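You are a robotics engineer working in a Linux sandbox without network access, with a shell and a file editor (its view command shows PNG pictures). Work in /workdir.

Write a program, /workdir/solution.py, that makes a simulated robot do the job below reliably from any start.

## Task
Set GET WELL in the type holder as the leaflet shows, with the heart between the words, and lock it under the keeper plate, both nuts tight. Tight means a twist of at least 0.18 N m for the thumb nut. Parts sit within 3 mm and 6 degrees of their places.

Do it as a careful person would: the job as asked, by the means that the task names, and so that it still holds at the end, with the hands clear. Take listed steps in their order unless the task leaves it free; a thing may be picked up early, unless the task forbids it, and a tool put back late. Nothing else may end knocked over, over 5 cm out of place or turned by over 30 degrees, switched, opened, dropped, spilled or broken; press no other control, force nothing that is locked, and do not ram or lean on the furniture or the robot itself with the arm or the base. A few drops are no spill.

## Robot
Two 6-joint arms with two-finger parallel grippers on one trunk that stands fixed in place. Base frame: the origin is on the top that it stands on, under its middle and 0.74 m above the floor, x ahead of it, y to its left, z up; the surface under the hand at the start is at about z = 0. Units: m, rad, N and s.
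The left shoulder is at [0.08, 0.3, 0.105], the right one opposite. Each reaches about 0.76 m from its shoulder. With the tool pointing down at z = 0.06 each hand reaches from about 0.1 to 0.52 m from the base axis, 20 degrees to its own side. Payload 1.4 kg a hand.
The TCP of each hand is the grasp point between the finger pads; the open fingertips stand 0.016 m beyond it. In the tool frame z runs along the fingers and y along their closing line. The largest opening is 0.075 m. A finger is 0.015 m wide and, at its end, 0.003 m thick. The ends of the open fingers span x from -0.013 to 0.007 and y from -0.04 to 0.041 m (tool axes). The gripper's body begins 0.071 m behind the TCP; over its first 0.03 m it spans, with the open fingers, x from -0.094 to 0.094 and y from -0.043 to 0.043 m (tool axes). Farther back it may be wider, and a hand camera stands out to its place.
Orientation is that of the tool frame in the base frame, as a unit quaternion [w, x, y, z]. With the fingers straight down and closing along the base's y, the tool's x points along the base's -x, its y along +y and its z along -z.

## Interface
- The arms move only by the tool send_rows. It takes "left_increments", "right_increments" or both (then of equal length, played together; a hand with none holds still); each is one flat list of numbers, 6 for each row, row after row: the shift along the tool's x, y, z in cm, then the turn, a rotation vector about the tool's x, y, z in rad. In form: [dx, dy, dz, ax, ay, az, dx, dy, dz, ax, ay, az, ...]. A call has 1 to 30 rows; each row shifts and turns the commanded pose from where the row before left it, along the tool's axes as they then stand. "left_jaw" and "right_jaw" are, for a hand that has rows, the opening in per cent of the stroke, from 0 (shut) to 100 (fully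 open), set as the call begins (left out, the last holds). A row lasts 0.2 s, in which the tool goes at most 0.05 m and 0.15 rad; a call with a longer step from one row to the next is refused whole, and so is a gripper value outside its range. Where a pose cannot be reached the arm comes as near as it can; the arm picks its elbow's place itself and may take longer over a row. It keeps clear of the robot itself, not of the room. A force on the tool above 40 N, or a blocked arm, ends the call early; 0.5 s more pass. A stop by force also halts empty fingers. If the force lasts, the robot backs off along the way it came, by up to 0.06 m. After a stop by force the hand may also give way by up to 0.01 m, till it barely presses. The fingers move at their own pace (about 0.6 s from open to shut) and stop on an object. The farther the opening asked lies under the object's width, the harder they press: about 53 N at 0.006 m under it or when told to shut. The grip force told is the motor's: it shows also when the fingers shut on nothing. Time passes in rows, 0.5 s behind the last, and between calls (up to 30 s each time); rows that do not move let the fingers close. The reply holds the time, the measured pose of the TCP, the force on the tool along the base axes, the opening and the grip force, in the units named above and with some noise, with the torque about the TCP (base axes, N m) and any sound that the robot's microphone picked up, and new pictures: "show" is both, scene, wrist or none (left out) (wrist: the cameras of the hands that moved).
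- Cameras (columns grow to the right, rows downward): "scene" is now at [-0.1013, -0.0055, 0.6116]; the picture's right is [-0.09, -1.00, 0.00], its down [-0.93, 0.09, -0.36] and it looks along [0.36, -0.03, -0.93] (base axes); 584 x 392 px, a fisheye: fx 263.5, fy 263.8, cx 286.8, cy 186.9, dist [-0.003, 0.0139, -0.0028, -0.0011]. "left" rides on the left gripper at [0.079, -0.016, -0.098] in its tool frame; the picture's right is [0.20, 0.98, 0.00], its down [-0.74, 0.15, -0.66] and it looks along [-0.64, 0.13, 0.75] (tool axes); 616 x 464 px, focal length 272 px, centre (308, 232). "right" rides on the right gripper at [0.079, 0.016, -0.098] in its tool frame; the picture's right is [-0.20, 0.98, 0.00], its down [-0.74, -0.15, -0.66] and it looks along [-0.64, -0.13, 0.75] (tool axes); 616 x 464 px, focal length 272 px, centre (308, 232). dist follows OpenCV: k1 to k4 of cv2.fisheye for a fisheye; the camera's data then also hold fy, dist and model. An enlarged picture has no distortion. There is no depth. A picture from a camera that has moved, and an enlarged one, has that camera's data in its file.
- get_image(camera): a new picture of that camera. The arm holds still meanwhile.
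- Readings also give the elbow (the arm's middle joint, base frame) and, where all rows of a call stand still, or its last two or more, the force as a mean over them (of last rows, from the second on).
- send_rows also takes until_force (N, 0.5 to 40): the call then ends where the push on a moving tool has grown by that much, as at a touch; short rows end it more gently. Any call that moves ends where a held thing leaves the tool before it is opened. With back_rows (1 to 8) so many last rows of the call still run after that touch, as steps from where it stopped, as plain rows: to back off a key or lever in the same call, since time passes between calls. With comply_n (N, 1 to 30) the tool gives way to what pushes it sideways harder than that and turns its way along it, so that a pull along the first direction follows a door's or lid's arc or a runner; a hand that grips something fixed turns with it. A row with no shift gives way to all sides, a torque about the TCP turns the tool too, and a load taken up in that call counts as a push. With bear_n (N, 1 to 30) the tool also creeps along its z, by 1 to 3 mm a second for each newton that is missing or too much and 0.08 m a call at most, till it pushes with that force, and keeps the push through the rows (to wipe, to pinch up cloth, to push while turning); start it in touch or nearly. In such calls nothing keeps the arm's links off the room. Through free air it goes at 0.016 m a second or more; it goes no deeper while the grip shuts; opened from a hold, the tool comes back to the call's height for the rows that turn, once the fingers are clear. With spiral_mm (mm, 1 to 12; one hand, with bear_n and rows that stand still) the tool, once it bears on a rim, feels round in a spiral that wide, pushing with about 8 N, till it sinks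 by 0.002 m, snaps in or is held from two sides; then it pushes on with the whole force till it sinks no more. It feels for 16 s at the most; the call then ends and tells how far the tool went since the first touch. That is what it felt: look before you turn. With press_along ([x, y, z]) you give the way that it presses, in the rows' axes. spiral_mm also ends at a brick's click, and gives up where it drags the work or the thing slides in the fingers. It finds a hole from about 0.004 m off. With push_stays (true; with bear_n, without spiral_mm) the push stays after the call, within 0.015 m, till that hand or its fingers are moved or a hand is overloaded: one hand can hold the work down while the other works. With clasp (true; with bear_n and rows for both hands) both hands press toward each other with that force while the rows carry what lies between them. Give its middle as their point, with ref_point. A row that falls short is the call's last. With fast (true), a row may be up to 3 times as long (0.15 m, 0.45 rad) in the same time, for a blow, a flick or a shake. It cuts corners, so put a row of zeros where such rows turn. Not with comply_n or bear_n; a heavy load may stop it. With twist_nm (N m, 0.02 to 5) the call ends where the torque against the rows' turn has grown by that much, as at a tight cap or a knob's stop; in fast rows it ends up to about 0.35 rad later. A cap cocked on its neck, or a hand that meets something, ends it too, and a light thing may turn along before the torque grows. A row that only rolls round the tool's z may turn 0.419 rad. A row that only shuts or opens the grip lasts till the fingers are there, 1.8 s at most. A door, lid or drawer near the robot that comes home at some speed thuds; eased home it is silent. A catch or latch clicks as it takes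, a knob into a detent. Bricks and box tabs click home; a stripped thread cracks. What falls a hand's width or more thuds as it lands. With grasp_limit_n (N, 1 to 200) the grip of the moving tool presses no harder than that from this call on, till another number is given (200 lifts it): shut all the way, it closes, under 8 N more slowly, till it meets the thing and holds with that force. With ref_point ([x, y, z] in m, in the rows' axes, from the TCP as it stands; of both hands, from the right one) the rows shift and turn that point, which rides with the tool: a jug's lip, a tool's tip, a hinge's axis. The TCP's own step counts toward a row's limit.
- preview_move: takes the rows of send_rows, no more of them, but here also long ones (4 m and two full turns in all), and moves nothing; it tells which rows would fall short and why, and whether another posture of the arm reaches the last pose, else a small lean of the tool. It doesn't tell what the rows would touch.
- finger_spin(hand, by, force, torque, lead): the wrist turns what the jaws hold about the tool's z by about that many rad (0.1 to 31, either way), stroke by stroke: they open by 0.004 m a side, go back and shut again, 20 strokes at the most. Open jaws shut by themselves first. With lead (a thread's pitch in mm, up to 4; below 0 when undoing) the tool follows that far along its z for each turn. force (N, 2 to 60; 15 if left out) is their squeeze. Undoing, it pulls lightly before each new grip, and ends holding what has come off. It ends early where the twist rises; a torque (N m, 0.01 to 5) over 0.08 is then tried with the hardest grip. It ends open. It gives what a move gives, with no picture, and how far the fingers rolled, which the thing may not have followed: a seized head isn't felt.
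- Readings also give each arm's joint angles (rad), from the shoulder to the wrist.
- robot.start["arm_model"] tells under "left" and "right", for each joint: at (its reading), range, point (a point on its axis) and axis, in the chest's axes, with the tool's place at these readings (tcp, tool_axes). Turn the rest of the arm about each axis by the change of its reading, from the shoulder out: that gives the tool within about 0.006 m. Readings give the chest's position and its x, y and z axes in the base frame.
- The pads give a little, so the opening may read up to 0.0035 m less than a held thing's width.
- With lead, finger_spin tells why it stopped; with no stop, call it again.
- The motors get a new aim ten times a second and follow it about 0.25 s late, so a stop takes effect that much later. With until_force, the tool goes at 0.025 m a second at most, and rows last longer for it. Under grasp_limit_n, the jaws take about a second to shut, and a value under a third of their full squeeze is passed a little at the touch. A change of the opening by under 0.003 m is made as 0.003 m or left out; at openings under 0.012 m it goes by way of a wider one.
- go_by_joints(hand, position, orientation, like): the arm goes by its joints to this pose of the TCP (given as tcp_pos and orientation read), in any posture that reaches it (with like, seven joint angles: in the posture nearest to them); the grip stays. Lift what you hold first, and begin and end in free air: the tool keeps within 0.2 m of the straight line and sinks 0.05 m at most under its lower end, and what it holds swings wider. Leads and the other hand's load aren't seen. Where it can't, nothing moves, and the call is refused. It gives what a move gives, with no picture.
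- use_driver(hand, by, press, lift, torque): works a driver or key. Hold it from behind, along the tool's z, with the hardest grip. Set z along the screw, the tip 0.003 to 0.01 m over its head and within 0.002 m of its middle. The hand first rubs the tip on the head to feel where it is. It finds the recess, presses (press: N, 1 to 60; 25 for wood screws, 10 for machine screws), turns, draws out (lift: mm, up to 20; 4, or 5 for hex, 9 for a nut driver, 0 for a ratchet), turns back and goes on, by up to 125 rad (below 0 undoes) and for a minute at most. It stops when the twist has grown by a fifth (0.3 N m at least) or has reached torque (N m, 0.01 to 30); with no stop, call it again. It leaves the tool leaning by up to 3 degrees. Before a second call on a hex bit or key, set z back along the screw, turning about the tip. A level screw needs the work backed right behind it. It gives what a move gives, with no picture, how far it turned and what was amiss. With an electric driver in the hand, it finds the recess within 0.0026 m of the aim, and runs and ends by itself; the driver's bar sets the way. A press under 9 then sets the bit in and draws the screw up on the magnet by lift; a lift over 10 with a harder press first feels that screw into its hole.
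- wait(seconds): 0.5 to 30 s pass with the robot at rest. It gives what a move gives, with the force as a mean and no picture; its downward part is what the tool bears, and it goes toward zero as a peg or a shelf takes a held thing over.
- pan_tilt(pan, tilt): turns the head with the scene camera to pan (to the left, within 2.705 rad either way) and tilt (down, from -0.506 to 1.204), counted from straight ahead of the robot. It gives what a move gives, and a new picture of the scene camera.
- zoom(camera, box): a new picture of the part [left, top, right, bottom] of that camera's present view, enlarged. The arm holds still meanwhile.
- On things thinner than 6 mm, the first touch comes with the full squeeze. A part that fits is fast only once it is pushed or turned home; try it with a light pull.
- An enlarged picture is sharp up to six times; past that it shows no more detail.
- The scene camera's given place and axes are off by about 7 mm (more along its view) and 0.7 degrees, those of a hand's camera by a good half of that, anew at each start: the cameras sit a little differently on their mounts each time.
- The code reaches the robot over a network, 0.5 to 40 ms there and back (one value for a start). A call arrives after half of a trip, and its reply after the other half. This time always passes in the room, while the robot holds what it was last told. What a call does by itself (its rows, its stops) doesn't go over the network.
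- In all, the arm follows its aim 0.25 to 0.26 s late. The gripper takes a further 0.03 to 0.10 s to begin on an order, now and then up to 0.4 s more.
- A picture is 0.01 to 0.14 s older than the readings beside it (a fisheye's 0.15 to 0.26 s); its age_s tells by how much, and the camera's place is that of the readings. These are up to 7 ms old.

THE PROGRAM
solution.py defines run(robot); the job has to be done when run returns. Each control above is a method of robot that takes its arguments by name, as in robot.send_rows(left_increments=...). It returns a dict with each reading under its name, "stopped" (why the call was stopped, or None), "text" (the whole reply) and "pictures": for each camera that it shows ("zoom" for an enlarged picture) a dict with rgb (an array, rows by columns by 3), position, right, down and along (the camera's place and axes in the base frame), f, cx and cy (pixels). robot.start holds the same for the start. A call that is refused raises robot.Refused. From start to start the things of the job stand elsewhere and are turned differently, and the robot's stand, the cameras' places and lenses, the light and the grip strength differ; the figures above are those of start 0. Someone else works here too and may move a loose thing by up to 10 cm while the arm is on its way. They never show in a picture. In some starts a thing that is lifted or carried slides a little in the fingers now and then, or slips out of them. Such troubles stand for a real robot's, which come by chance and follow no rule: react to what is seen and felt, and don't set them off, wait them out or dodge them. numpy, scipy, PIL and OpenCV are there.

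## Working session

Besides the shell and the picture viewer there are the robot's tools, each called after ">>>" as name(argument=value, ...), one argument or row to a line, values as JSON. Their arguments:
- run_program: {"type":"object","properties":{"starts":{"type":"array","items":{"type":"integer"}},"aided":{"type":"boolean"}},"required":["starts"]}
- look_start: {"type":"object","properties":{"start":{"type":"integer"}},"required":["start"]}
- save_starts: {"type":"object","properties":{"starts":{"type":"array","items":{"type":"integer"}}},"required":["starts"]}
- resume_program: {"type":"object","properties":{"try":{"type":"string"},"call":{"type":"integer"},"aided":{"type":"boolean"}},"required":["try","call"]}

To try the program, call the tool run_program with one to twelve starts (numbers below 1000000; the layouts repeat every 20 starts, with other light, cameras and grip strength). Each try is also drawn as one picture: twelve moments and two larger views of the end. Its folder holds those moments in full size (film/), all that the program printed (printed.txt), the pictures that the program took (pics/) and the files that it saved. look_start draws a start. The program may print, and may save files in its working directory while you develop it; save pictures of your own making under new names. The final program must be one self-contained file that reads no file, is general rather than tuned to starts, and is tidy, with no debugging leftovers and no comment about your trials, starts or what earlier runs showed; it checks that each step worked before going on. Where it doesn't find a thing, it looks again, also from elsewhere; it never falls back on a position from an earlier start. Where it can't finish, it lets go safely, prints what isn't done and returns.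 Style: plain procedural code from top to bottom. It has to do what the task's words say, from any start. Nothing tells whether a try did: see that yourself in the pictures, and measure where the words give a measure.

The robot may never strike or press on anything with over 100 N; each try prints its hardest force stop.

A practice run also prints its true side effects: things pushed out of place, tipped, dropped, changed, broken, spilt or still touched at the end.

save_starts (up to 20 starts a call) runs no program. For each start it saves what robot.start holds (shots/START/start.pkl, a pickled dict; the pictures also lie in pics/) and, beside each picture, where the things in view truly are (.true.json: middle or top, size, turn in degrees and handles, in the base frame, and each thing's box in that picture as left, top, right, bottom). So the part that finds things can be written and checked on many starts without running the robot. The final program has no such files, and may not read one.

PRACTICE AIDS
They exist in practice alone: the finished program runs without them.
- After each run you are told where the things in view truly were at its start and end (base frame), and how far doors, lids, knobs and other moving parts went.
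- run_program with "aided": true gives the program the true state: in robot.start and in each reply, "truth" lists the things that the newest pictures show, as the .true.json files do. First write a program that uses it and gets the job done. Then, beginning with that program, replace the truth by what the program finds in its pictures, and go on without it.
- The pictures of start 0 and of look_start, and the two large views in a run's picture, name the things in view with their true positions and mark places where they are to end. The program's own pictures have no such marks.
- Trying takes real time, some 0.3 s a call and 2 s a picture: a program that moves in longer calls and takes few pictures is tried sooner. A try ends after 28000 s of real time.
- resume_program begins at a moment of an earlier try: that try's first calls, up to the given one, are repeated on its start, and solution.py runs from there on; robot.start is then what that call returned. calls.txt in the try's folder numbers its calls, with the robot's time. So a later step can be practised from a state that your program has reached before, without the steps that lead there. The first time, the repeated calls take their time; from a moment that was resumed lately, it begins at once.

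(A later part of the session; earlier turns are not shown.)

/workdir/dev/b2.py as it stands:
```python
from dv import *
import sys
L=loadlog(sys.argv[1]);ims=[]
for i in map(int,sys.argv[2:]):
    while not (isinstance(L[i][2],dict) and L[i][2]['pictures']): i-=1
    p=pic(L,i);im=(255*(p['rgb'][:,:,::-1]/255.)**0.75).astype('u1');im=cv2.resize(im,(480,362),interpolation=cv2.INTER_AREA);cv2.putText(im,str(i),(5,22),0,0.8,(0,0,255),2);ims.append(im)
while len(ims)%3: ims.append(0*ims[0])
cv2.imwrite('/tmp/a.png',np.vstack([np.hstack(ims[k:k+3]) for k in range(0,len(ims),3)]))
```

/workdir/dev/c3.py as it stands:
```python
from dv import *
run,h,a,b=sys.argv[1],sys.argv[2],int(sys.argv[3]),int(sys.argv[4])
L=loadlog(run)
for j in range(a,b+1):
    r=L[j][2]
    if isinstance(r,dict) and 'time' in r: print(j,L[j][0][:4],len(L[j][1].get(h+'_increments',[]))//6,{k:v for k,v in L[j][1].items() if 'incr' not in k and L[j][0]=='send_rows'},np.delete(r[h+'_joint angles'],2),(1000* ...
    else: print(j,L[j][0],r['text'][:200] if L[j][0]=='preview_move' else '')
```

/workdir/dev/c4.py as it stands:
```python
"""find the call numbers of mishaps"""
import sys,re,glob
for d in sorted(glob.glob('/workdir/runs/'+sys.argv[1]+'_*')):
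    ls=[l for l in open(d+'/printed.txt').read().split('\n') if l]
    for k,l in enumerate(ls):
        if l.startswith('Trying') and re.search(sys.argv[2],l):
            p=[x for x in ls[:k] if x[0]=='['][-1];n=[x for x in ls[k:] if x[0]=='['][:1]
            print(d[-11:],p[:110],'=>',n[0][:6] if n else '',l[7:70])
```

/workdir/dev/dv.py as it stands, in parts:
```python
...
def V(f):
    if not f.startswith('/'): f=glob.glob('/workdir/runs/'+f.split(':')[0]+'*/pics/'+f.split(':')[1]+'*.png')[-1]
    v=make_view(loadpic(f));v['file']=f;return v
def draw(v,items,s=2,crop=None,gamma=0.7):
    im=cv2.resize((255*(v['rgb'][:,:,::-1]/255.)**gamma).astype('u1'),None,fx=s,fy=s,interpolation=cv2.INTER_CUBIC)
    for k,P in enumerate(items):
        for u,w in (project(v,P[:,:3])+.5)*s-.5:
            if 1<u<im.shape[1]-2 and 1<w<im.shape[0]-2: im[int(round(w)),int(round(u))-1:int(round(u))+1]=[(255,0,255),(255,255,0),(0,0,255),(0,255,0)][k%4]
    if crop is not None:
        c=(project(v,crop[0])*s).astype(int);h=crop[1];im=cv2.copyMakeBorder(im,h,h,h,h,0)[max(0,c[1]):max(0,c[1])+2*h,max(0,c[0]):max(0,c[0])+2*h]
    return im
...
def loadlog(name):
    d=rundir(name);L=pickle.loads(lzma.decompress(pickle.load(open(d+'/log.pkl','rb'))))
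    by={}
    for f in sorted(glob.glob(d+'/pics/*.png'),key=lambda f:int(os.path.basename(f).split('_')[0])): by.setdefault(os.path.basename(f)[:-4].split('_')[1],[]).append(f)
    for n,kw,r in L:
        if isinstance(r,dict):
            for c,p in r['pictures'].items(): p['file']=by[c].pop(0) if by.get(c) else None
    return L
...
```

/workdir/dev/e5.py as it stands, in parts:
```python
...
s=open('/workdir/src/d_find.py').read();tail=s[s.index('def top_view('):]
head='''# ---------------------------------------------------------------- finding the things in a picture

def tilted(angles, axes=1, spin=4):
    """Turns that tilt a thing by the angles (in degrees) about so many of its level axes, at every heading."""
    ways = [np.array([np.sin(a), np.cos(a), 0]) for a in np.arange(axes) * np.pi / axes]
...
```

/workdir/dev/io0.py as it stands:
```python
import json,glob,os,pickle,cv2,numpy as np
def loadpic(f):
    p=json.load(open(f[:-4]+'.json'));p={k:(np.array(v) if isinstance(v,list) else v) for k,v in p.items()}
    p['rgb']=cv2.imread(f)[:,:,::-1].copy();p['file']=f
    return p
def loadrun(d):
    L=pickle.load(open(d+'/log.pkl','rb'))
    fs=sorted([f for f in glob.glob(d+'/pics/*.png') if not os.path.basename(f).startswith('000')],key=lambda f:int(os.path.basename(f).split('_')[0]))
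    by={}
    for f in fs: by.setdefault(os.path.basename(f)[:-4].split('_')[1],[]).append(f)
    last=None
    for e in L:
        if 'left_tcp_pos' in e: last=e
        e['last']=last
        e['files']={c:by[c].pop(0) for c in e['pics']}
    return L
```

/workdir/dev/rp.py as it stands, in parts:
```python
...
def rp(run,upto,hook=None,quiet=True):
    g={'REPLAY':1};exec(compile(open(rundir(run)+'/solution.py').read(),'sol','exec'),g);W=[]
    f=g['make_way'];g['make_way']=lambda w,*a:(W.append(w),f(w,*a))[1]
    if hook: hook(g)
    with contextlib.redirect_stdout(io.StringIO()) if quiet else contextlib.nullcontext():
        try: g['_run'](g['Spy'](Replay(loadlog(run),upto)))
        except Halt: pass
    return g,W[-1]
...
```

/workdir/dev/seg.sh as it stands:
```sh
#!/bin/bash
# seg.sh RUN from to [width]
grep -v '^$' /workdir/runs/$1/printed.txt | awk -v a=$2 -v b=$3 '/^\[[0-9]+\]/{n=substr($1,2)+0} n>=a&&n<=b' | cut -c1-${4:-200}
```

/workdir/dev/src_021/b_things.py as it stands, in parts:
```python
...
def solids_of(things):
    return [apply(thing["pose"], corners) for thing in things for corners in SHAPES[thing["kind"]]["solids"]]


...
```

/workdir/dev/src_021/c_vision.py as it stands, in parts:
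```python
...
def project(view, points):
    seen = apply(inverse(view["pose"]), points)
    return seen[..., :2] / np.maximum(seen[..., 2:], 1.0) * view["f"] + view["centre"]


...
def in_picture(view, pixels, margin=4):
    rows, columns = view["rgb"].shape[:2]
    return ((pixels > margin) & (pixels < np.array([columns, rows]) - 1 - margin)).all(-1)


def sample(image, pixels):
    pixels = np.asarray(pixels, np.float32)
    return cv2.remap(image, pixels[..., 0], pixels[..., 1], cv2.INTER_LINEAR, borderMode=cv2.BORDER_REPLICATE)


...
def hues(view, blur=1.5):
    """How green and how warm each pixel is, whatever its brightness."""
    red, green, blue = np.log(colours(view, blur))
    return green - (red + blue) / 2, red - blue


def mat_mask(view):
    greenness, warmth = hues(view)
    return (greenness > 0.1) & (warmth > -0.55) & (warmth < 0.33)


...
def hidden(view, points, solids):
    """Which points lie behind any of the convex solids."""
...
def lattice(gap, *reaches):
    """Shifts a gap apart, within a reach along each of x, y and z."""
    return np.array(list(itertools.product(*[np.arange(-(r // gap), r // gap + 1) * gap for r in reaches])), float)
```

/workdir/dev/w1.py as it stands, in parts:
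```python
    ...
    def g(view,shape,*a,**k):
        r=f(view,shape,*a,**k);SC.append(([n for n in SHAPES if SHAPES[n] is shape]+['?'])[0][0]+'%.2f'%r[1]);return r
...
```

```bash
cd /workdir; dev/seg.sh 021_start40 280 400 220; echo; dev/seg.sh 021_start40 470 520 220
```

```text
[282]   about heart 0.97/2.27 [ 302 -411   18]!T
[282]  found True block:heart (302.0 -410.5 6.2 yaw -103.7 tilt 0.1) s 0.84 m 2.27 0.97
Trying the heart in pocket 4 again, as the right arm stopped: stopped in row 5 (right hand): the held thing left the tool; the commanded pose is now the measured one.
[297] freed (302.7 -411.9 47.8 yaw -103.7 tilt 0.4)
[301]   about block/t89 0.00/1.62 [ 293 -437   13]!
[302] grip block:None (304.4 -433.0 13.2 yaw -110.3 tilt 89.7) right w 26 relay lean 24 play 7.0 calls 1
[305]   about heart/t90 0.96/2.21 [ 292 -437   15]!T
[305]  found True block:heart (303.6 -433.0 14.8 yaw 29.2 tilt 90.2) s 0.82 m 2.21 0.96
[306] grip block:heart (303.6 -433.0 14.8 yaw 29.2 tilt 90.2) right w 26 relay lean 24 play 7.0 calls 1
[309]  found True block:heart (303.6 -433.0 14.8 yaw 27.4 tilt 90.2) s 0.82 m 2.21 0.96
[319]  picked 10 gap 25.1 held off [0.4 0.1 0.7] [0.1 0.7 0.5] True b0.83 b0.82 b0.87
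[320]  spot (276.2 -370.0 9.0 yaw 60.2 tilt 28.7)
Trying the heart in pocket 4 again, as something lies on the spot that seemed free.
[324] freed None
[325]  spot (324.2 -402.0 9.0 yaw 60.2 tilt 28.7)
Trying the heart in pocket 4 again, as something lies on the spot that seemed free.
[328] freed None
[329]  spot (276.2 -418.0 9.0 yaw 60.2 tilt 28.7)
Trying the heart in pocket 4 again, as something lies on the spot that seemed free.
[332] freed None
[333]  spot (244.2 -338.0 9.0 yaw 60.2 tilt 28.7)
Trying the heart in pocket 4 again, as something lies on the spot that seemed free.
[336] freed None
[337]  spot (308.2 -466.0 9.0 yaw 60.2 tilt 28.7)
Trying the heart in pocket 4 again, as something lies on the spot that seemed free.
[340] freed None
[341]  spot (503.1 -178.8 9.0 yaw 90.2 tilt 28.7)
[349]  laid 9
[350] grip block:heart (503.1 -173.1 5.2 yaw 90.0 tilt 0.8) right w 18 set lean 1 play 7.0 calls 1
[353]   about heart 0.97/2.31 [ 503 -177   18]!T
[353]  found True block:heart (502.7 -176.9 6.1 yaw 90.2 tilt 0.2) s 0.89 m 2.31 0.97
[364]    move_to off 5 2.9/1.0 elbow 1.17
[370]    move_to off 5 3.3/1.0 elbow 1.17
[373]  picked 20 gap 17.2 held off [-0.8  0.2 -0.5] [ 0.7  0.3 -0.3] True b0.89 b0.87 b0.89
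[377]   sight [ -0.9   0.4 -31.3] max 1.0 held off [-0.9  0.2 -0.5] [ 0.8  0.2 -0.2] (306.1 -130.5 23.4 yaw -89.9 tilt 0.2) ?0.67 ?0.87 b0.91 F [-0.5, -0.1, 0.0]
[380]   sight [  0.2  -1.3 -10.8] max 1.4 held off [-0.9  0.2 -0.6] [ 0.9  0.3 -0.1] (306.1 -130.5 23.3 yaw -89.9 tilt 0.3) ?0.81 ?0.86 b0.90 F [0.1, 0.5, 0.2]
[383]   sight [-0.6 -0.1 -2.8] max 0.6 held off [-1.2  0.1 -0. ] [ 0.8  0.3 -0. ] (306.1 -130.6 23.2 yaw -89.9 tilt 0.2) ?0.81 ?0.86 b0.90 F [0.0, -0.2, -0.1]
[388]  sits True block:heart [ 0.4  0.2  0.1 -0.2 -0.1 -0. ] ?0.81 ?0.79 b0.86
[389] grip block:W (483.5 -342.7 3.6 yaw -10.0 tilt 1.0) right w 18 relay lean 13 play 7.0 calls 1
[392]   about W 0.94/2.28 [ 484 -345   18]!
[392]  found True block:W (483.9 -344.9 6.3 yaw -9.6 tilt 0.1) s 0.88 m 2.28 0.94

[471]  laid 8
[472] grip block:W (401.4 -279.0 14.1 yaw 152.6 tilt 89.8) right w 26 relay lean 24 play 7.0 calls 1
[475]   about W/t90 0.95/2.23 [ 391 -286   15]!T
[475]  found True block:W (400.9 -279.8 14.9 yaw 23.7 tilt 90.4) s 0.87 m 2.23 0.95
[486]  picked 11 gap 25.1 held off [ 0.7  0.  -0.1] [ 0.2 -0.1 -0.1] True b0.84 b0.83 b0.85
[487]  spot (436.2 -465.9 8.9 yaw 59.7 tilt 27.9)
Trying the W in pocket 5 again, as something lies on the spot that seemed free.
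[491] freed None
[492]  spot (503.0 -194.6 8.9 yaw 89.7 tilt 27.9)
[500]  laid 9
[501] grip block:W (503.0 -188.9 5.1 yaw 89.8 tilt 0.3) right w 18 set lean 0 play 7.0 calls 1
[505]   about W 0.93/2.30 [ 504 -193   18]!T
[505]  found True block:W (503.7 -193.0 6.2 yaw 89.7 tilt 0.1) s 0.90 m 2.30 0.93
[516]  picked 11 gap 17.2 held off [-0.2 -0.1 -0.8] [-0.8  0.2  0.1] True b0.88 b0.87 b0.90
[520]   sight [  1.1  -3.1 -31.2] max 3.5 held off [-0.7  0.  -2.3] [-0.4  2.4  0. ] (306.2 -130.5 23.3 yaw -89.9 tilt 0.2) b0.74 b0.92 b0.92 F [1.2, -0.3, -0.8]
```

```bash
cd /workdir/dev; python b2.py 021_start40 323 327 331 335 339 490; cat > d1.py <<'E'
from rp import *
run,upto=sys.argv[1],int(sys.argv[2])
ims=[]
def hook(g):
    f=g['is_bare']
    def h(arm,spot):
        lk=g['look'];V=[]
        g['look']=lambda a:(V.append(lk(a)),V[-1])[1]
        r=f(arm,spot);g['look']=lk
        view=V[0];ground=lattice(4,24,24,0)+spot
        ground=ground[~hidden(view,ground,g['hand_solids'](arm)+solids_of([arm['load']]))&in_picture(view,project(view,ground))]
        m=mat_mask(view);gr,wa=hues(view)
        px=project(view,ground)[None]
        print(len(g['LOG'])-1,r,len(ground),sample(m.astype('f4'),px).mean().round(2),np.percentile(sample(gr.astype('f4'),px),[10,50,90]),np.percentile(sample(wa.astype('f4'),px),[10,50,90]),file=sys.stderr)
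        if not r:
            im=draw(view,[ground],1);im[~m]//=2;ims.append(cv2.resize(im,(480,362)))
        return r
    g['is_bare']=h
rp(run,upto,hook)
while len(ims)%3: ims.append(0*ims[0])
cv2.imwrite('/tmp/b.png',np.vstack([np.hstack(ims[k:k+3]) for k in range(0,len(ims),3)]))
E
time python d1.py 021_start40 500
```

```text
83 True 169 1.0 [0.19 0.2  0.21] [-0.06 -0.05 -0.05]
154 True 169 0.99 [0.17 0.18 0.2 ] [-0.04 -0.03 -0.01]
211 True 165 0.97 [0.24 0.25 0.27] [-0.09 -0.08 -0.06]
323 False 61 0.73 [0.2  0.22 0.29] [-0.06 -0.04  1.15]
327 False 59 0.79 [0.2  0.23 0.29] [-0.06 -0.04  1.03]
331 False 56 0.7 [0.2  0.22 0.3 ] [-0.05 -0.03  1.17]
335 False 58 0.75 [0.19 0.22 0.29] [-0.05 -0.04  1.14]
339 False 56 0.7 [0.2  0.22 0.3 ] [-0.05 -0.04  1.15]
343 True 55 0.85 [0.21 0.23 0.24] [-0.06 -0.04  0.73]
410 True 169 0.95 [0.26 0.27 0.29] [-0.09 -0.07 -0.02]
466 True 162 0.98 [0.27 0.29 0.3 ] [-0.09 -0.08 -0.05]
490 False 62 0.74 [0.2  0.23 0.28] [-0.05 -0.04  0.96]
494 True 44 0.89 [0.21 0.22 0.25] [-0.06 -0.04  0.23]

real	0m43.520s
user	0m46.692s
sys	0m0.560s
```

View /tmp/b.png

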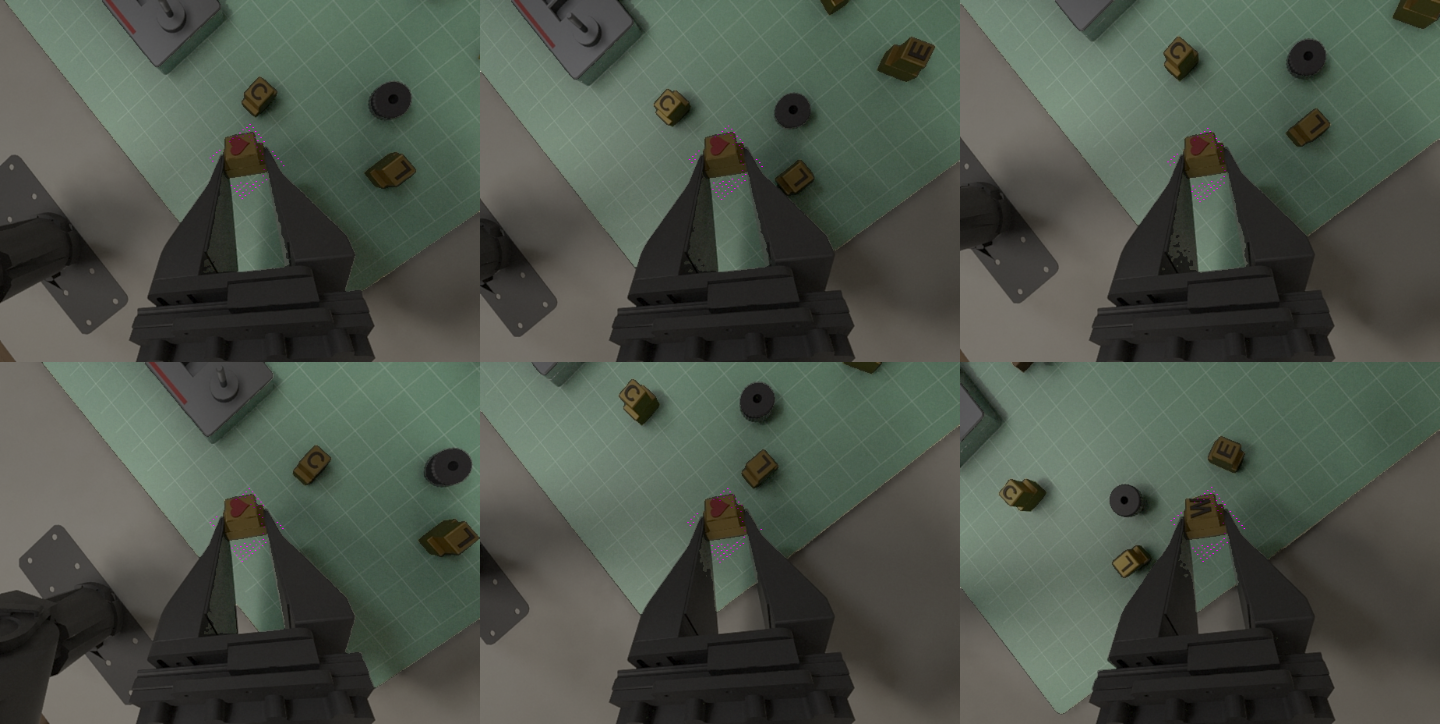

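```bash
cd /workdir; dev/seg.sh 021_start44 415 470 220; cd dev; python c3.py 021_start44 right 424 440 | cut -c1-330; echo; python c3.py 021_start45 left 20 28 | cut -c1-330;  ./seg.sh 021_start45 0 60 220
```

```text
[415] survey holder 0.00/0.00 [ 321 -131   23]! | plate 0.00/0.00 [ 439 -130   18] | nut/t92 0.00/1.38 [ 279 -610   17] | nut 0.00/1.62 [ 415 -390   18]! | C 0.97/2.21 [ 335 -333   18] | F 0.94/2.20 [336  69  18]! | nut 
[415] shift [ 17.62 -10.59   0.  ]
[420]   about C 0.94/2.12 [ 336 -331   18]! | L 0.96/2.23 [ 142 -395   12]!
[422] grip block:L (142.2 -394.6 0.2 yaw -173.9 tilt 0.0) right w 18 relay lean 0 play 7.0 calls 2
[425]   about L 0.96/2.26 [ 142 -395   12]!
[425]  found True block:L (142.3 -394.6 -0.2 yaw -173.9 tilt 0.2) s 0.85 m 2.26 0.96
Trying the L in pocket 8 again, as the right arm stopped: out of reach.
[429] freed None
[430] grip block:L (142.3 -394.6 -0.2 yaw -173.9 tilt 0.2) right w 18 set lean 0 play 7.0 calls 1
Trying the L in pocket 8 again, as the right arm stopped: stopped in row 9 (right hand): the arm was blocked (arm near the robot's body); the commanded pose is now the measured one.
[433] freed None
[435] grip block:L (142.3 -394.6 -0.2 yaw -173.9 tilt 0.2) right w 18 relay lean 12 play 7.0 calls 2
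[438]   about L 0.95/2.13 [ 142 -395   12]!
[438]  found True block:L (142.3 -394.7 -0.2 yaw -173.9 tilt 0.0) s 0.81 m 2.13 0.95
[446]    move_to off 5 2.1/1.0 elbow 2.46
[451]  picked 13 gap 17.1 held off [0.7 0.1 0.6] [ 0.4  0.2 -0. ] True b0.83 b0.85 b0.80
[452]  spot (263.0 -476.9 5.1 yaw -120.1 tilt 0.4)
[459]  laid 8
[460] grip block:L (263.0 -476.9 5.1 yaw -120.1 tilt 0.3) right w 18 set lean 0 play 7.0 calls 1
[463]   about L 0.95/2.26 [ 265 -476   18]!T
[463]  found True block:L (264.7 -475.5 6.3 yaw -120.0 tilt 0.2) s 0.85 m 2.26 0.95
424 get_image 
425 zoom 
426 send 4 {'right_jaw': 42.666666666666664} [-0.62  -0.44   2.402  1.248  1.573 -0.668] [ 130.2 -384.    68.5] 0.0319 0.0 [0.3, -0.6, 0.3] [0.05, 0.02, -0.01]  ["right hand out of reach, approached as far as the arm can: row 2 (row 2: the arm would meet the robot's body; short by 0.007 m and 0.017 rad)"]
427 send 4 {'right_jaw': 55.86666666666667} [-0.62  -0.435  2.403  1.244  1.574 -0.672] [ 130.3 -384.4   67.7] 0.0418 0.1 [0.2, -0.3, 0.9] [0.04, -0.02, 0.03]  
428 send 5 {} [-0.618 -0.464  2.262  1.415  1.574 -0.675] [ 127.4 -382.2  107.4] 0.0418 0.1 [0.9, 0.9, -1.3] [-0.04, 0.01, -0.01]  
429 go_b 0 {} [-0.616 -0.464  2.262  1.414  1.573 -0.675] [ 127.9 -382.5  107.4] 0.0418 0.0 [0.4, -0.5, 0.5] [0.04, -0.02, 0.0]  
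430 preview_move every row is in reach
431 send 11 {'right_jaw': 100.0} [-0.63  -0.429  2.267  1.361  1.574 -0.691] [ 136.  -390.5  100.3] 0.0749 0.1 [-0.9, -0.3, 0.1] [0.01, -0.02, 0.0] stopped in row 9 (right hand): the arm was blocked (arm near the robot 
432 send 4 {'right_jaw': 100.0} [-0.63  -0.429  2.264  1.361  1.574 -0.691] [ 136.5 -391.2  100.9] 0.0749 0.1 [-0.3, 0.2, -0.8] [-0.01, 0.01, 0.04]  
433 go_b 0 {} [-0.63  -0.429  2.264  1.36   1.574 -0.691] [ 136.5 -391.2  100.8] 0.0749 0.1 [0.6, -0.6, 0.3] [0.02, 0.03, 0.0]  
434 preview_move right hand would fall short: row 9 (row 9: the arm would meet the robot's body; short by 0.041 m and 0.0 rad; no clear posture reaches the last pose from here; it does with the tool turned by [-0.017,
435 preview_move every row is in reach
436 send 11 {'right_jaw': 100.0} [-0.456 -0.234  2.293  1.325  1.67  -0.513] [ 141.2 -382.3   78.6] 0.0749 0.1 [-0.6, -0.3, 0.8] [-0.01, 0.05, 0.05]  
437 get_image 
438 zoom 
439 send 3 {'right_jaw': 42.666666666666664} [-0.459 -0.222  2.346  1.271  1.695 -0.51 ] [ 136.  -384.4   65.7] 0.0326 0.0 [-0.5, 0.5, 0.6] [0.0, -0.01, 0.04]  
440 send 4 {} [-0.469 -0.213  2.403  1.199  1.696 -0.515] [ 133.1 -384.6   50. ] 0.0326 0.1 [0.5, 0.5, 0.8] [0.05, -0.03, 0.03]  

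20 get_image 
21 send 16 {} [-0.319  0.072  1.613  1.365  1.595 -0.286] [310.6 400.1 157.6] 0.075 0.1 [1.2, 0.7, 0.5] [-0.03, -0.05, 0.0]  
22 send 16 {} [-1.206 -0.089  1.761  1.503  1.599 -0.009] [124.3 483.4 164.4] 0.075 0.0 [-1.0, 0.0, -1.5] [0.01, -0.02, -0.02]  ['left hand out of reach, approached as far as the arm can: row 14 (row 14: joint 4 at its end (1 is at the shoulder); short by 0.004 m and 0.035 rad)']
23 send 4 {'left_jaw': 100.0} [-1.208 -0.086  1.759  1.522  1.6   -0.009] [122.9 479.7 164.8] 0.075 0.0 [-0.3, -1.0, -0.6] [0.01, 0.01, -0.03]  
24 go_b 0 {} [-1.206 -0.086  1.759  1.52   1.6   -0.009] [123.2 480.  164.8] 0.075 0.1 [0.0, 0.6, 0.7] [-0.01, -0.02, 0.04]  
25 send 5 {} [-1.201 -0.091  1.766  1.517  1.587  0.   ] [126.2 477.9 164.3] 0.075 0.1 [-0.4, -0.6, 0.4] [0.02, -0.01, 0.02]  
26 send 0 {'right_jaw': 100.0} [-1.201 -0.089  1.766  1.52   1.587  0.   ] [126.2 477.4 164.4] 0.075 0.0 [-0.7, -0.2, -0.1] [-0.02, -0.02, -0.01]  
27 zoom 
28 get_image 
[20] calibrated left [  0.    -3.81  -1.46 -88.45 -20.92   0.03] [ 74.98 -12.62 -97.19] grid (17.1 -32.3 0.0 yaw -0.1 tilt 0.0) 7
Trying the G in pocket 1 again, as the left arm stopped: out of reach.
[24] freed None
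[42] calibrated right [  0.    -6.03  14.99  29.96 -47.58 -69.61] [  80.67   22.15 -100.32] grid (-35.5 -4.1 0.0 yaw -0.6 tilt 0.0) 7
[57] holder (298.4 -233.4 22.4 yaw -90.5 tilt 0.3) 2
[57] survey holder 0.00/0.00 [ 298 -233   22]! | plate 0.00/0.00 [ 417 -233   18] | C 0.96/2.19 [ 312 -436   19] | L 0.92/2.07 [ 346 -586   15] | nut 0.00/1.81 [ 389 -510   18] | heart 0.73/1.48 [ 220 -521   16] | G 0.96
[57] shift [-7.25  4.95 -0.  ]
[58] grip block:G (234.5 98.9 8.6 yaw 101.8 tilt 0.4) right w 18 relay lean 12 play 7.0 calls 1
```

```bash
cd /workdir; dev/seg.sh 021_start28 225 285 230; cd dev; python c3.py 021_start28 right 244 258 | cut -c1-250; python b2.py 021_start28 246 249 252 254 
```

```text
[225]   about E 0.93/2.25 [259  91  18]!T | F 0.93/2.20 [335  62  18]!
[225]  found True block:E (258.8 91.4 6.1 yaw -121.3 tilt 0.0) s 0.86 m 2.25 0.93
[239]  picked 14 gap 17.1 held off [0.2 0.1 0.9] [0.2 0.4 0.1] True b0.90 b0.86 b0.91
[242]   sight [ -2.2  -2.2 -33.2] max 3.1 held off [0.6 0.2 0.5] [0.4 0.  0.4] (319.7 -183.3 23.3 yaw -97.6 tilt 0.1) ?0.67 ?0.83 b0.88 F [0.2, 0.0, 0.2]
[245]   sight [-2.2 -1.8 -8.2] max 2.8 held off [0.4 0.2 0.7] [0.6 0.2 0.4] (319.4 -183.5 23.5 yaw -97.7 tilt 0.1) ?0.81 ?0.81 b0.84 F [0.3, 0.8, -0.3]
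[248]   sight [-2.7 -0.  -5.3] max 2.7 held off [ 1.5  0.3 -0.5] [ 0.5 -1.4  0.4] (319.6 -183.3 23.3 yaw -97.6 tilt 0.0) ?0.82 ?0.83 b0.87 F [1.0, -1.1, 6.4]
[251]   sight [ 1.7  0.4 -3.6] max 1.9 held off [ 1.8  0.2 -1. ] [ 0.2 -1.1  0.1] (319.6 -183.3 23.3 yaw -97.6 tilt 0.0) ?0.80 ?0.81 b0.87 F [0.2, -0.9, 2.3]
[254]   sight [ 1.5  0.2 -3.6] max 1.6 held off [ 1.7  0.1 -0.8] [-0.2 -1.1 -0.2] (319.6 -183.3 23.3 yaw -97.6 tilt 0.0) ?0.81 ?0.81 b0.89 F [0.4, -1.1, 4.4]
Trying the E in pocket 2 again, as the block does not go home.
[255] freed None
[258]   sight [ -0.7   1.3 -30.6] max 1.5 held off [ 1.6  0.  -0.8] [-0.4 -0.8 -0.3] (319.5 -183.4 23.4 yaw -97.6 tilt 0.0) ?0.67 ?0.85 b0.77 F [-0.5, 0.9, 0.3]
[261]   sight [ -2.8  -3.3 -10.4] max 4.5 held off [ 1.6 -0.  -0.8] [-0.6 -0.5 -0.5] (319.6 -183.3 23.2 yaw -97.6 tilt 0.1) ?0.81 ?0.82 b0.80 F [-0.4, -0.2, -1.0]
[264]   sight [ 1.  -0.4 -0.9] max 1.0 held off [ 1.9  0.  -1.1] [-0.6 -1.1 -0.6] (319.6 -183.3 23.3 yaw -97.6 tilt 0.0) ?0.80 ?0.81 b0.90 F [0.4, 0.1, 0.8]
[269]  sits True block:E [ 0.6 -0.   0.3  0.   0.3  0.5] ?0.77 ?0.69 b0.85
[270] grip block:T (150.6 56.2 0.6 yaw -53.9 tilt 0.2) right w 18 set lean 0 play 7.0 calls 1
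[274]   about T 0.95/2.21 [158  46  12]!
[274]  found True block:T (157.8 46.4 0.2 yaw -55.2 tilt 0.1) s 0.79 m 2.21 0.95
244 get_image 
245 zoom 
246 send 15 {} [ 0.567  0.161  1.929  0.953  1.356 -0.855] [ 311.8 -136.    51.2] 0.0171 55.7 [1.0, -1.1, 6.4] [-0.03, 0.11, 0.03]  
247 get_image 
248 zoom 
249 send 15 {} [ 0.56   0.15   1.946  0.927  1.333 -0.859] [ 312.  -133.9   49.7] 0.0171 54.6 [0.2, -0.9, 2.3] [0.02, 0.03, 0.0]  
250 get_image 
251 zoom 
252 send 4 {} [ 0.559  0.152  1.946  0.927  1.333 -0.862] [ 312.2 -134.1   49.5] 0.0171 55.0 [0.4, -1.1, 4.4] [-0.02, 0.08, -0.02]  
253 get_image 
254 zoom 
255 send 5 {} [ 0.548  0.098  1.817  1.107  1.332 -0.869] [ 310.8 -139.5   96.8] 0.0171 54.7 [-0.2, -0.5, -1.3] [0.01, -0.03, 0.01]  
256 send 4 {} [ 0.548  0.127  1.861  1.045  1.323 -0.881] [ 312.3 -137.    77.1] 0.0171 54.9 [-0.5, 0.9, 0.3] [0.0, 0.0, -0.01]  
257 get_image 
258 zoom 
```

```bash
cd /workdir; dev/seg.sh 021_start45 560 700 200 | grep -v '^\[[0-9]*\]  sits' | head -70; cd dev; python c3.py 021_start45 right 610 650 | grep -v 'zoom\|get_image' | cut -c1-260
```

```text
[565]   turn False h 2.3 T [0.02, -0.1, 0.02] gf 13.3 roll -1.73
[575]   turn False h 1.7 T [-0.03, -0.14, 0.06] gf 12.1 roll -1.75
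[585]   turn False h 1.2 T [-0.04, -0.1, 0.06] gf 13.5 roll -1.74
[594]   turn False h 0.5 T [0.05, -0.1, 0.01] gf 12.2 roll -1.74
Trying the left nut again, as the right arm stopped: stopped in row 2 (right hand): the held thing left the tool; the commanded pose is now the measured one.
[606] freed None
Trying the left nut again, as the right arm stopped: stopped in row 16 (right hand): the held thing left the tool; the commanded pose is now the measured one.
[616] freed None
Trying the left nut again, as the right arm stopped: stopped in row 17 (right hand): the held thing left the tool; the commanded pose is now the measured one.
[625] freed None
Trying the left nut again, as the right arm stopped: stopped in row 7 (right hand): the held thing left the tool; the commanded pose is now the measured one.
[635] freed None
Trying the left nut again, as the right arm stopped: stopped in row 17 (right hand): the held thing left the tool; the commanded pose is now the measured one.
[645] freed None
Trying the left nut again, as the right arm stopped: stopped in row 17 (right hand): the held thing left the tool; the commanded pose is now the measured one.
[655] freed None
Trying the left nut again, as the right arm stopped: stopped in row 17 (right hand): the held thing left the tool; the commanded pose is now the measured one.
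[665] freed None
[673]   turn False h -0.3 T [0.03, -0.04, 0.15] gf 14.0 roll -1.72
[681]   turn True h -0.3 T [-0.03, -0.05, -0.06] gf 12.4 roll -0.13
[691]   tight True 3 h -0.2 [0.35, 0.36, 0.4]
[694] grip nut:None (384.3 -503.3 5.8 yaw -120.0 tilt 0.2) right w 28 set lean 0 play 7.0 calls 1
[697]   about nut 0.00/1.65 [ 385 -503   18]!
[697]  found True nut:None (384.5 -503.2 5.8 yaw -120.0 tilt 0.2) s 0.67 m 1.65 0.00
610 send 6 {} [ 0.773  0.075  1.997  1.033  1.513 -1.819] [ 300.  -112.1   61. ] 0.042 0.1 [0.8, -0.2, 0.5] [-0.04, 0.01, 0.02]  
611 send 3 {} [ 0.773  0.08   1.998  1.031  1.51  -1.82 ] [ 299.5 -111.4   59.5] 0.042 0.0 [0.4, -0.3, 0.1] [-0.03, 0.02, -0.04]  
612 send 4 {'grasp_limit_n': 13, 'right_jaw': 0.0} [ 0.775  0.08   1.998  1.03   1.511 -1.82 ] [ 299.6 -110.7   59.3] 0.0272 13.5 [0.6, -1.3, 2.4] [0.05, -0.04, -0.02]  
613 send 17 {'twist_nm': 0.22} [ 0.634  0.29   1.745  1.014  1.501 -0.173] [ 315.6 -107.3   58.6] 0.012 0.8 [1.6, 0.3, -1.7] [0.0, -0.01, 0.04] stopped in row 16 (right hand): the held thing left the tool; the comm 
614 send 4 {'right_jaw': 29.333333333333332} [ 0.634  0.29   1.744  1.018  1.504 -0.164] [ 315.2 -107.6   59. ] 0.022 0.0 [0.0, -0.3, -0.3] [-0.01, 0.01, 0.03]  
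615 send 5 {} [ 0.634  0.258  1.604  1.189  1.504 -0.166] [ 313.8 -108.8  103.6] 0.022 0.0 [-0.2, -0.7, -1.7] [-0.04, -0.01, -0.03]  
616 go_b 0 {} [ 0.634  0.258  1.606  1.187  1.506 -0.164] [ 313.8 -108.8  103.2] 0.022 0.0 [-0.5, 0.1, 1.4] [-0.03, 0.01, 0.02]  
617 send 21 {'right_jaw': 56.0} [ 0.77   0.068  1.831  1.211  1.515 -1.815] [ 304.1 -109.8  104.6] 0.042 0.1 [1.8, 0.8, 0.5] [0.03, -0.01, -0.02]  
620 send 6 {} [ 0.777  0.091  1.984  1.04   1.517 -1.82 ] [ 300.9 -110.5   60.1] 0.042 0.0 [0.1, 1.1, 1.0] [-0.01, 0.01, 0.0]  
621 send 4 {'grasp_limit_n': 13, 'right_jaw': 0.0} [ 0.777  0.094  1.986  1.044  1.518 -1.826] [ 300.5 -111.3   58.8] 0.0272 13.4 [0.0, 0.0, 3.2] [0.07, -0.04, -0.06]  
622 send 17 {'twist_nm': 0.22} [0.602 0.283 1.752 0.997 1.55  0.093] [ 321.3 -111.2   58.9] 0.0 0.1 [-0.1, -0.4, 0.5] [0.01, 0.01, -0.01] stopped in row 17 (right hand): the held thing left the tool; the comm 
623 send 4 {'right_jaw': 13.333333333333334} [0.602 0.283 1.752 0.997 1.55  0.093] [ 321.6 -111.3   58.9] 0.01 0.0 [-0.4, -0.3, -0.3] [0.0, -0.02, -0.03]  
624 send 5 {} [0.604 0.248 1.618 1.173 1.552 0.091] [ 317.3 -113.1  103.9] 0.01 0.0 [0.4, -0.1, -1.3] [-0.01, -0.04, 0.03]  
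625 go_b 0 {} [0.604 0.248 1.618 1.171 1.552 0.091] [ 317.4 -113.4  103.5] 0.01 0.0 [0.0, 0.0, -0.6] [-0.01, 0.01, -0.03]  
626 send 24 {'right_jaw': 56.0} [ 0.773  0.065  1.836  1.21   1.527 -1.819] [ 304.2 -110.9  104.5] 0.042 0.0 [1.4, 2.0, 0.6] [0.0, -0.04, -0.03]  
629 send 6 {} [ 0.777  0.087  1.99   1.038  1.52  -1.824] [ 301.2 -111.2   60.3] 0.042 0.1 [0.1, 1.1, -0.1] [-0.02, 0.0, -0.01]  
630 send 4 {'grasp_limit_n': 13, 'right_jaw': 0.0} [ 0.777  0.091  1.991  1.037  1.518 -1.824] [ 300.4 -111.2   58.6] 0.0272 14.1 [0.8, -1.5, 2.4] [0.07, -0.06, 0.03]  
631 send 17 {'twist_nm': 0.22} [0.604 0.291 1.747 1.042 1.527 0.051] [ 311.6 -115.1   58.9] 0.0254 4.2 [4.1, 0.5, 1.8] [0.01, 0.02, 0.0]  
632 send 16 {'twist_nm': 0.22} [0.504 0.232 1.82  1.007 1.578 0.756] [ 320.4 -123.3   59.2] 0.0 0.1 [0.7, -0.1, -0.7] [-0.01, 0.02, -0.01] stopped in row 7 (right hand): the held thing left the tool; the comma 
633 send 4 {'right_jaw': 13.333333333333334} [0.503 0.232 1.82  1.007 1.578 0.756] [ 320.9 -123.6   59.1] 0.01 0.1 [0.2, -0.3, -0.8] [0.03, -0.02, -0.03]  
634 send 5 {} [0.508 0.197 1.684 1.18  1.58  0.759] [ 317.4 -123.4  104.3] 0.01 0.0 [0.5, -0.1, -0.2] [0.02, -0.03, 0.01]  
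635 go_b 0 {} [0.508 0.197 1.684 1.178 1.58  0.757] [ 317.5 -123.9  103.9] 0.01 0.1 [0.3, -0.5, 0.6] [-0.03, -0.01, 0.0]  
636 send 16 {'right_jaw': 56.0} [ 0.653  0.129  1.765  1.199  1.553 -0.642] [ 297.9 -147.2  103.5] 0.042 0.1 [0.6, 0.7, 0.3] [0.03, -0.03, 0.0]  
637 send 15 {'right_jaw': 56.0} [ 0.771  0.065  1.833  1.215  1.524 -1.819] [ 304.  -111.4  105.3] 0.042 0.0 [1.2, 0.4, 0.0] [0.03, -0.03, -0.01]  
640 send 6 {} [ 0.78   0.096  1.976  1.047  1.52  -1.817] [ 300.7 -110.1   60.7] 0.042 0.0 [0.4, -0.7, 0.9] [-0.01, -0.01, -0.03]  
641 send 4 {'grasp_limit_n': 13, 'right_jaw': 0.0} [ 0.782  0.096  1.983  1.047  1.52  -1.82 ] [ 299.4 -110.7   59.1] 0.0272 13.5 [0.0, -0.2, 2.8] [0.03, -0.02, -0.06]  
642 send 17 {'twist_nm': 0.22} [ 0.616  0.291  1.737  1.019  1.518 -0.033] [ 317.7 -108.4   60.4] 0.004 0.1 [2.5, 1.9, 1.0] [0.02, 0.06, 0.03] stopped in row 17 (right hand): the held thing left the tool; the comm 
643 send 4 {'right_jaw': 18.666666666666668} [ 0.616  0.291  1.737  1.014  1.517 -0.017] [ 318.4 -107.2   60.6] 0.014 0.0 [0.3, 0.2, 0.8] [0.0, 0.02, -0.02]  
644 send 5 {} [ 0.614  0.255  1.602  1.185  1.517 -0.024] [ 316.3 -110.1  105.7] 0.014 0.1 [-0.4, 0.1, -1.6] [0.04, -0.02, -0.02]  
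645 go_b 0 {} [ 0.614  0.257  1.602  1.183  1.517 -0.024] [ 316.  -109.8  105.2] 0.014 0.0 [0.1, -0.2, -0.2] [0.03, 0.03, 0.01]  
646 send 23 {'right_jaw': 56.0} [ 0.768  0.065  1.838  1.208  1.52  -1.826] [ 304.4 -111.   103.3] 0.042 0.0 [1.5, 0.3, 0.6] [0.01, 0.03, 0.0]  
649 send 5 {} [ 0.782  0.084  1.99   1.038  1.52  -1.822] [ 299.7 -110.4   60.9] 0.042 0.0 [0.1, 0.4, 0.1] [-0.02, 0.0, 0.0]  
650 send 3 {} [ 0.782  0.084  1.991  1.033  1.52  -1.822] [ 300.4 -109.9   60.4] 0.042 0.0 [0.5, -0.3, 1.2] [0.0, 0.01, -0.02]  
```

```bash
cd /workdir/dev; cat > d2.py <<'E'
"""elbow at each shut, number of calls from hover to shut"""
from dv import *
rows=[]
for d in sorted(glob.glob('/workdir/runs/02[01]_*')):
    L=loadlog(os.path.basename(d))
    for i,(n,kw,r) in enumerate(L):
        if n=='send_rows' and kw.get('grasp_limit_n')==200 and isinstance(r,dict):
            h='left' if 'left_increments' in kw else 'right'
            j=i-1;c=0
            while j>0 and not (L[j][0]=='send_rows' and h+'_jaw' in L[j][1]):
                c+=L[j][0]=='send_rows';j-=1
            rows.append((r[h+'_joint angles'][3],c,r[h+'_finger_gap'],h=='left',r[h+'_joint angles'][0]))
R=np.array(rows)
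for a,b in zip([0,.9,1.1,1.25,1.4,1.7,2.0],[.9,1.1,1.25,1.4,1.7,2.0,3]):
    m=(R[:,0]>=a)&(R[:,0]<b);print(a,b,m.sum(),R[m,1].mean().round(1) if m.any() else '',R[m,3].sum())
E
python d2.py; grep -h 'move_to off' ../runs/02[01]_*/printed.txt | awk '{print $NF, $(NF-2)}' | sort -n | tr '\n' ';'; echo; python c4.py 021 'in the way|no longer|missed'; python c4.py 020 'in the way|no longer|missed'
```

```text
0 0.9 8 12.1 0.0
0.9 1.1 16 12.2 0.0
1.1 1.25 17 9.6 1.0
1.25 1.4 16 9.6 1.0
1.4 1.7 49 7.1 6.0
1.7 2.0 58 6.3 8.0
2.0 3 61 5.1 5.0
0.80 3.9/1.0;0.80 9.4/1.0;0.81 3.8/1.0;0.82 4.5/1.0;0.83 4.0/1.5;0.86 2.7/1.5;0.87 2.6/1.5;0.87 6.1/1.5;0.88 3.6/1.5;0.89 4.4/1.5;0.90 2.9/1.0;0.92 5.5/1.5;0.93 2.2/1.0;0.94 4.8/2.0;0.95 3.4/1.5;1.00 4.8/1.5;1.01 2.2/1.0;1.01 2.4/1.0;1.02 2.5/1.0;1.04 2.8/1.5;1.06 2.3/1.0;1.07 2.3/1.0;1.10 3.6/2.0;1.10 6.7/1.0;1.12 3.3/2.0;1.17 2.9/1.0;1.17 3.3/1.0;1.18 4.0/1.0;1.21 3.1/2.0;1.22 5.3/1.0;1.26 5.5/2.0;1.34 3.8/1.0;1.36 3.0/1.0;1.54 3.9/1.0;1.55 2.2/1.0;1.58 3.6/1.0;1.59 3.6/1.0;1.62 3.2/1.8;1.69 3.6/1.8;1.72 2.4/1.0;1.76 2.2/1.0;1.83 2.9/1.0;1.85 3.5/1.0;1.92 2.4/1.0;2.00 2.9/1.8;2.06 2.5/1.0;2.21 2.8/1.0;2.36 2.3/1.0;2.46 2.1/1.0;
021_start28 [93]  found True block:G (215.6 211.3 5.6 yaw 112.4 tilt 0.4) s 0.82 m 2.22 0.89 => [99] f the G in pocket 1 again, as something is in the way of the righ
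021_start28 [112]    move_to off 5 4.4/1.5 elbow 0.89 => [115]  the G in pocket 1 again, as the block is no longer under the ha
021_start28 [807]    move_to off 5 3.6/1.5 elbow 0.88 => [810]  the left nut again, as the nut is no longer under the hand.
021_start30 [743]  sits True nut:None [-0.2 -0.2 -0.5  0.3 -0.8  0. ] ?0.41 ?0.30 n0.75 => [747]  the left nut again, as something is in the way of the right han
021_start40 [1003]  sits True nut:None [ 0.1 -0.2 -0.5  0.9 -0.4 -0. ] ?0.79 ?0.76 n0.81 => [1007] the left nut again, as something is in the way of the right han
021_start41 [407]  found True block:E (423.1 30.6 5.9 yaw 168.9 tilt 0.4) s 0.80 m 2.21 0.94 => [411]  the E in pocket 6 again, as something is in the way of the righ
021_start41 [629]    move_to off 5 2.9/1.0 elbow 0.90 => [635]  the left nut again, as something is in the way of the right han
021_start41 [639]  found True nut:None (415.5 128.0 5.7 yaw -150.0 tilt 0.1) s 0.78 m 1.68 0.00 => [644]  the left nut again, as something is in the way of the right han
021_start41 [648]  found True nut:None (415.2 128.0 5.9 yaw -90.0 tilt 0.1) s 0.79 m 1.70 0.00 => [655]  the left nut again, as something is in the way of the right han
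021_start41 [662]  found True nut:None (415.2 128.0 5.9 yaw -90.0 tilt 0.1) s 0.84 m 1.72 0.00 => [672]  the left nut again, as the nut is no longer under the hand.
021_start43 [245]    move_to off 5 6.7/1.0 elbow 1.10 => [249]  the T in pocket 3 again, as the fingers have missed their hold.
021_start45 [184]  found True block:T (294.0 34.2 6.0 yaw 149.9 tilt 0.1) s 0.88 m 2.29 0.96 => [193]  the T in pocket 3 again, as the block is no longer under the ha
021_start47 [200]  found True block:T (256.3 179.8 6.0 yaw -80.2 tilt 0.2) s 0.84 m 2.25 0.92 => [208]  the T in pocket 3 again, as the block is no longer under the ha
020_start22 [814]  sits True nut:None [ 0.   0.1 -0.2 -0.6  0.   0. ] h0.86 h0.81 n0.84 => [819]  the left nut again, as something is in the way of the left hand
```

```bash
cd /workdir/dev; python b2.py 021_start28 113 808 800; cp /tmp/a.png /tmp/a1.png; python b2.py 021_start41 662 666 670; cp /tmp/a.png /tmp/a2.png; python b2.py 021_start45 184 188 191; cp /tmp/a.png /tmp/a3.png; python b2.py 021_start47 200 203 206; python -c "
import cv2,numpy as np
cv2.imwrite('/tmp/b.png',np.vstack([cv2.imread('/tmp/%s.png'%n) for n in ('a1','a2','a3','a')]))"; python c3.py 021_start41 right 626 672 | grep -v 'get_image' | cut -c1-200
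```

```text
626 send 3 {} [ 0.867  0.916  0.888  0.892  1.475 -0.171] [406.7 122.   31.7] 0.042 0.0 [-0.9, -0.9, -0.6] [0.01, 0.04, -0.04]  
627 send 3 {} [ 0.869  0.916  0.904  0.892  1.48  -0.173] [404.7 118.9  26.8] 0.042 0.0 [0.1, 0.0, 0.5] [0.01, 0.0, 0.02]  
628 send 3 {} [ 0.867  0.915  0.902  0.885  1.478 -0.173] [406.  120.4  28.5] 0.042 0.0 [-0.4, -0.4, -0.3] [0.01, 0.01, 0.0]  
629 send 3 {} [ 0.867  0.916  0.901  0.895  1.478 -0.173] [404.2 118.8  28.2] 0.042 0.1 [0.0, 0.2, -0.6] [0.05, -0.02, 0.0]  
630 zoom 
631 send 3 {} [ 0.869  0.918  0.901  0.897  1.478 -0.173] [403.9 118.9  27.1] 0.042 0.1 [-1.4, -1.5, 0.2] [0.0, 0.0, 0.0]  
632 send 3 {} [ 0.869  0.916  0.876  0.897  1.482 -0.173] [408.1 123.2  35.4] 0.042 0.0 [-0.3, -0.7, -1.0] [0.01, 0.02, 0.02]  
633 send 3 {} [ 0.869  0.937  0.874  0.918  1.482 -0.173] [403.8 118.7  24.2] 0.042 0.2 [-1.5, -2.0, 0.1] [0.04, 0.0, 0.05]  
634 send 4 {'right_jaw': 69.33333333333333} [ 0.869  0.935  0.874  0.918  1.48  -0.173] [403.8 118.7  24.1] 0.0519 0.0 [-1.0, -1.7, 0.3] [0.01, -0.03, -0.01]  
635 send 5 {} [ 0.862  0.89   0.778  1.052  1.478 -0.176] [401.2 110.4  70.1] 0.0519 0.0 [-1.8, -0.1, -0.5] [0.03, -0.05, -0.01]  
636 preview_move every row is in reach
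637 send 12 {'right_jaw': 100.0} [0.918 0.853 0.855 1.03  1.735 0.337] [389.2 110.1  66.9] 0.075 0.1 [1.9, 3.8, 0.2] [-0.04, 0.04, 0.01]  
639 zoom 
640 send 3 {'right_jaw': 56.0} [0.915 0.862 0.859 0.991 1.737 0.337] [395.8 115.4  63.4] 0.042 0.1 [0.3, 0.5, 1.3] [-0.01, 0.01, 0.01]  
641 send 3 {} [0.915 0.88  0.859 1.002 1.733 0.34 ] [393.3 113.   54.2] 0.042 0.0 [-0.3, -1.2, -0.1] [0.03, -0.01, 0.02]  
642 send 3 {} [0.916 0.88  0.819 1.002 1.735 0.346] [398.5 120.1  66.6] 0.042 0.1 [-0.2, -0.7, -0.3] [0.03, 0.04, 0.05]  
643 send 4 {'right_jaw': 69.33333333333333} [0.915 0.88  0.819 1.002 1.733 0.346] [398.8 119.9  66.8] 0.0519 0.0 [-0.1, -0.5, 0.1] [-0.01, 0.0, 0.02]  
644 send 5 {} [0.927 0.887 0.665 1.166 1.74  0.358] [388.6 115.9 100.7] 0.0519 0.1 [0.4, -1.4, -0.7] [-0.02, 0.04, 0.01]  
645 preview_move every row is in reach
646 send 19 {'right_jaw': 100.0} [ 0.806  0.956  0.656  1.213  1.25  -0.728] [407.2  97.1  68. ] 0.075 0.0 [-1.1, 0.4, 0.6] [0.0, 0.02, -0.02]  
648 zoom 
649 send 3 {'right_jaw': 56.0} [ 0.812  0.983  0.653  1.185  1.239 -0.717] [407.5 104.7  56.7] 0.042 0.1 [-1.1, -2.2, -0.9] [-0.06, -0.01, 0.02]  
650 send 3 {} [ 0.806  0.984  0.649  1.18   1.241 -0.717] [410.9 103.8  56.5] 0.042 0.1 [-1.8, -1.7, -0.4] [0.01, 0.04, 0.02]  
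651 send 4 {} [ 0.815  1.016  0.648  1.159  1.243 -0.71 ] [409.8 109.3  42.7] 0.042 0.1 [-1.7, -2.9, -1.3] [0.03, 0.01, 0.03]  
652 send 3 {} [ 0.819  1.021  0.634  1.143  1.244 -0.703] [412.1 114.9  44.3] 0.042 0.1 [-1.4, -0.5, -0.3] [-0.01, 0.01, 0.0]  
653 send 3 {} [ 0.82   1.042  0.632  1.176  1.244 -0.709] [406.  108.6  32.1] 0.042 0.2 [-1.5, -1.4, 0.3] [-0.01, 0.01, -0.06]  
654 send 4 {'right_jaw': 69.33333333333333} [ 0.82   1.038  0.641  1.173  1.244 -0.709] [405.7 108.4  32. ] 0.0519 0.0 [1.6, 0.2, -0.2] [0.03, 0.02, 0.03]  
655 send 5 {} [ 0.81   1.091  0.375  1.393  1.237 -0.721] [403.8 100.2  72.1] 0.0519 0.0 [0.6, 1.4, -0.2] [-0.02, 0.05, 0.0]  
656 preview_move every row is in reach
657 send 5 {'right_jaw': 100.0} [ 0.752  0.778  1.096  0.913  1.121 -0.724] [399.5  81.4  44. ] 0.075 0.1 [-0.3, 0.0, -0.9] [-0.05, 0.02, -0.02]  
658 send 3 {} [ 0.752  0.752  1.059  0.883  1.115 -0.73 ] [411.5  92.6  70.2] 0.075 0.0 [-0.1, 0.6, -0.2] [0.01, -0.04, -0.04]  
659 send 3 {} [ 0.752  0.754  1.059  0.873  1.117 -0.723] [412.9  94.7  70.2] 0.075 0.1 [-0.8, -0.3, 0.4] [0.01, 0.05, 0.01]  
660 send 3 {} [ 0.752  0.763  1.059  0.88   1.117 -0.726] [411.8  92.9  64.8] 0.075 0.1 [-1.6, -0.9, -0.6] [0.03, 0.01, 0.0]  
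662 zoom 
663 send 3 {'right_jaw': 56.0} [ 0.764  0.777  1.061  0.852  1.122 -0.717] [411.  100.   58.9] 0.042 0.2 [-1.1, 0.1, -0.2] [-0.03, 0.02, -0.01]  
664 send 3 {} [ 0.764  0.784  1.063  0.845  1.122 -0.71 ] [411.3 100.8  55.8] 0.042 0.0 [-0.3, -1.5, 0.8] [-0.03, -0.01, 0.03]  
665 send 3 {} [ 0.764  0.791  1.063  0.846  1.122 -0.71 ] [410.7 100.7  52.4] 0.042 0.0 [0.3, 0.3, 0.3] [0.03, -0.02, 0.06]  
666 send 4 {} [ 0.782  0.819  1.059  0.819  1.129 -0.698] [408.  109.5  40.3] 0.042 0.0 [-2.1, -2.0, -0.3] [-0.03, 0.02, 0.02]  
667 send 3 {} [ 0.778  0.82   1.054  0.817  1.138 -0.693] [412.1 108.7  41.4] 0.042 0.0 [-2.5, -2.5, 0.2] [-0.01, 0.02, 0.0]  
668 send 3 {} [ 0.782  0.824  1.061  0.805  1.134 -0.695] [410.4 111.   38.4] 0.042 0.1 [0.2, -1.0, 0.8] [-0.05, -0.03, 0.0]  
669 send 3 {} [ 0.777  0.819  1.066  0.803  1.131 -0.696] [411.3 109.2  39.1] 0.042 0.0 [2.0, 1.9, -0.2] [-0.01, -0.01, -0.06]  
670 zoom 
671 send 4 {'right_jaw': 69.33333333333333} [ 0.777  0.817  1.066  0.803  1.131 -0.696] [411.7 109.1  39.9] 0.0519 0.1 [1.6, 2.3, 0.6] [-0.03, -0.03, -0.03]  
672 send 5 {} [ 0.763  0.764  0.984  0.934  1.124 -0.714] [410.5  98.9  84. ] 0.0519 0.0 [-0.8, 0.0, -0.5] [0.0, -0.03, -0.01]  
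```

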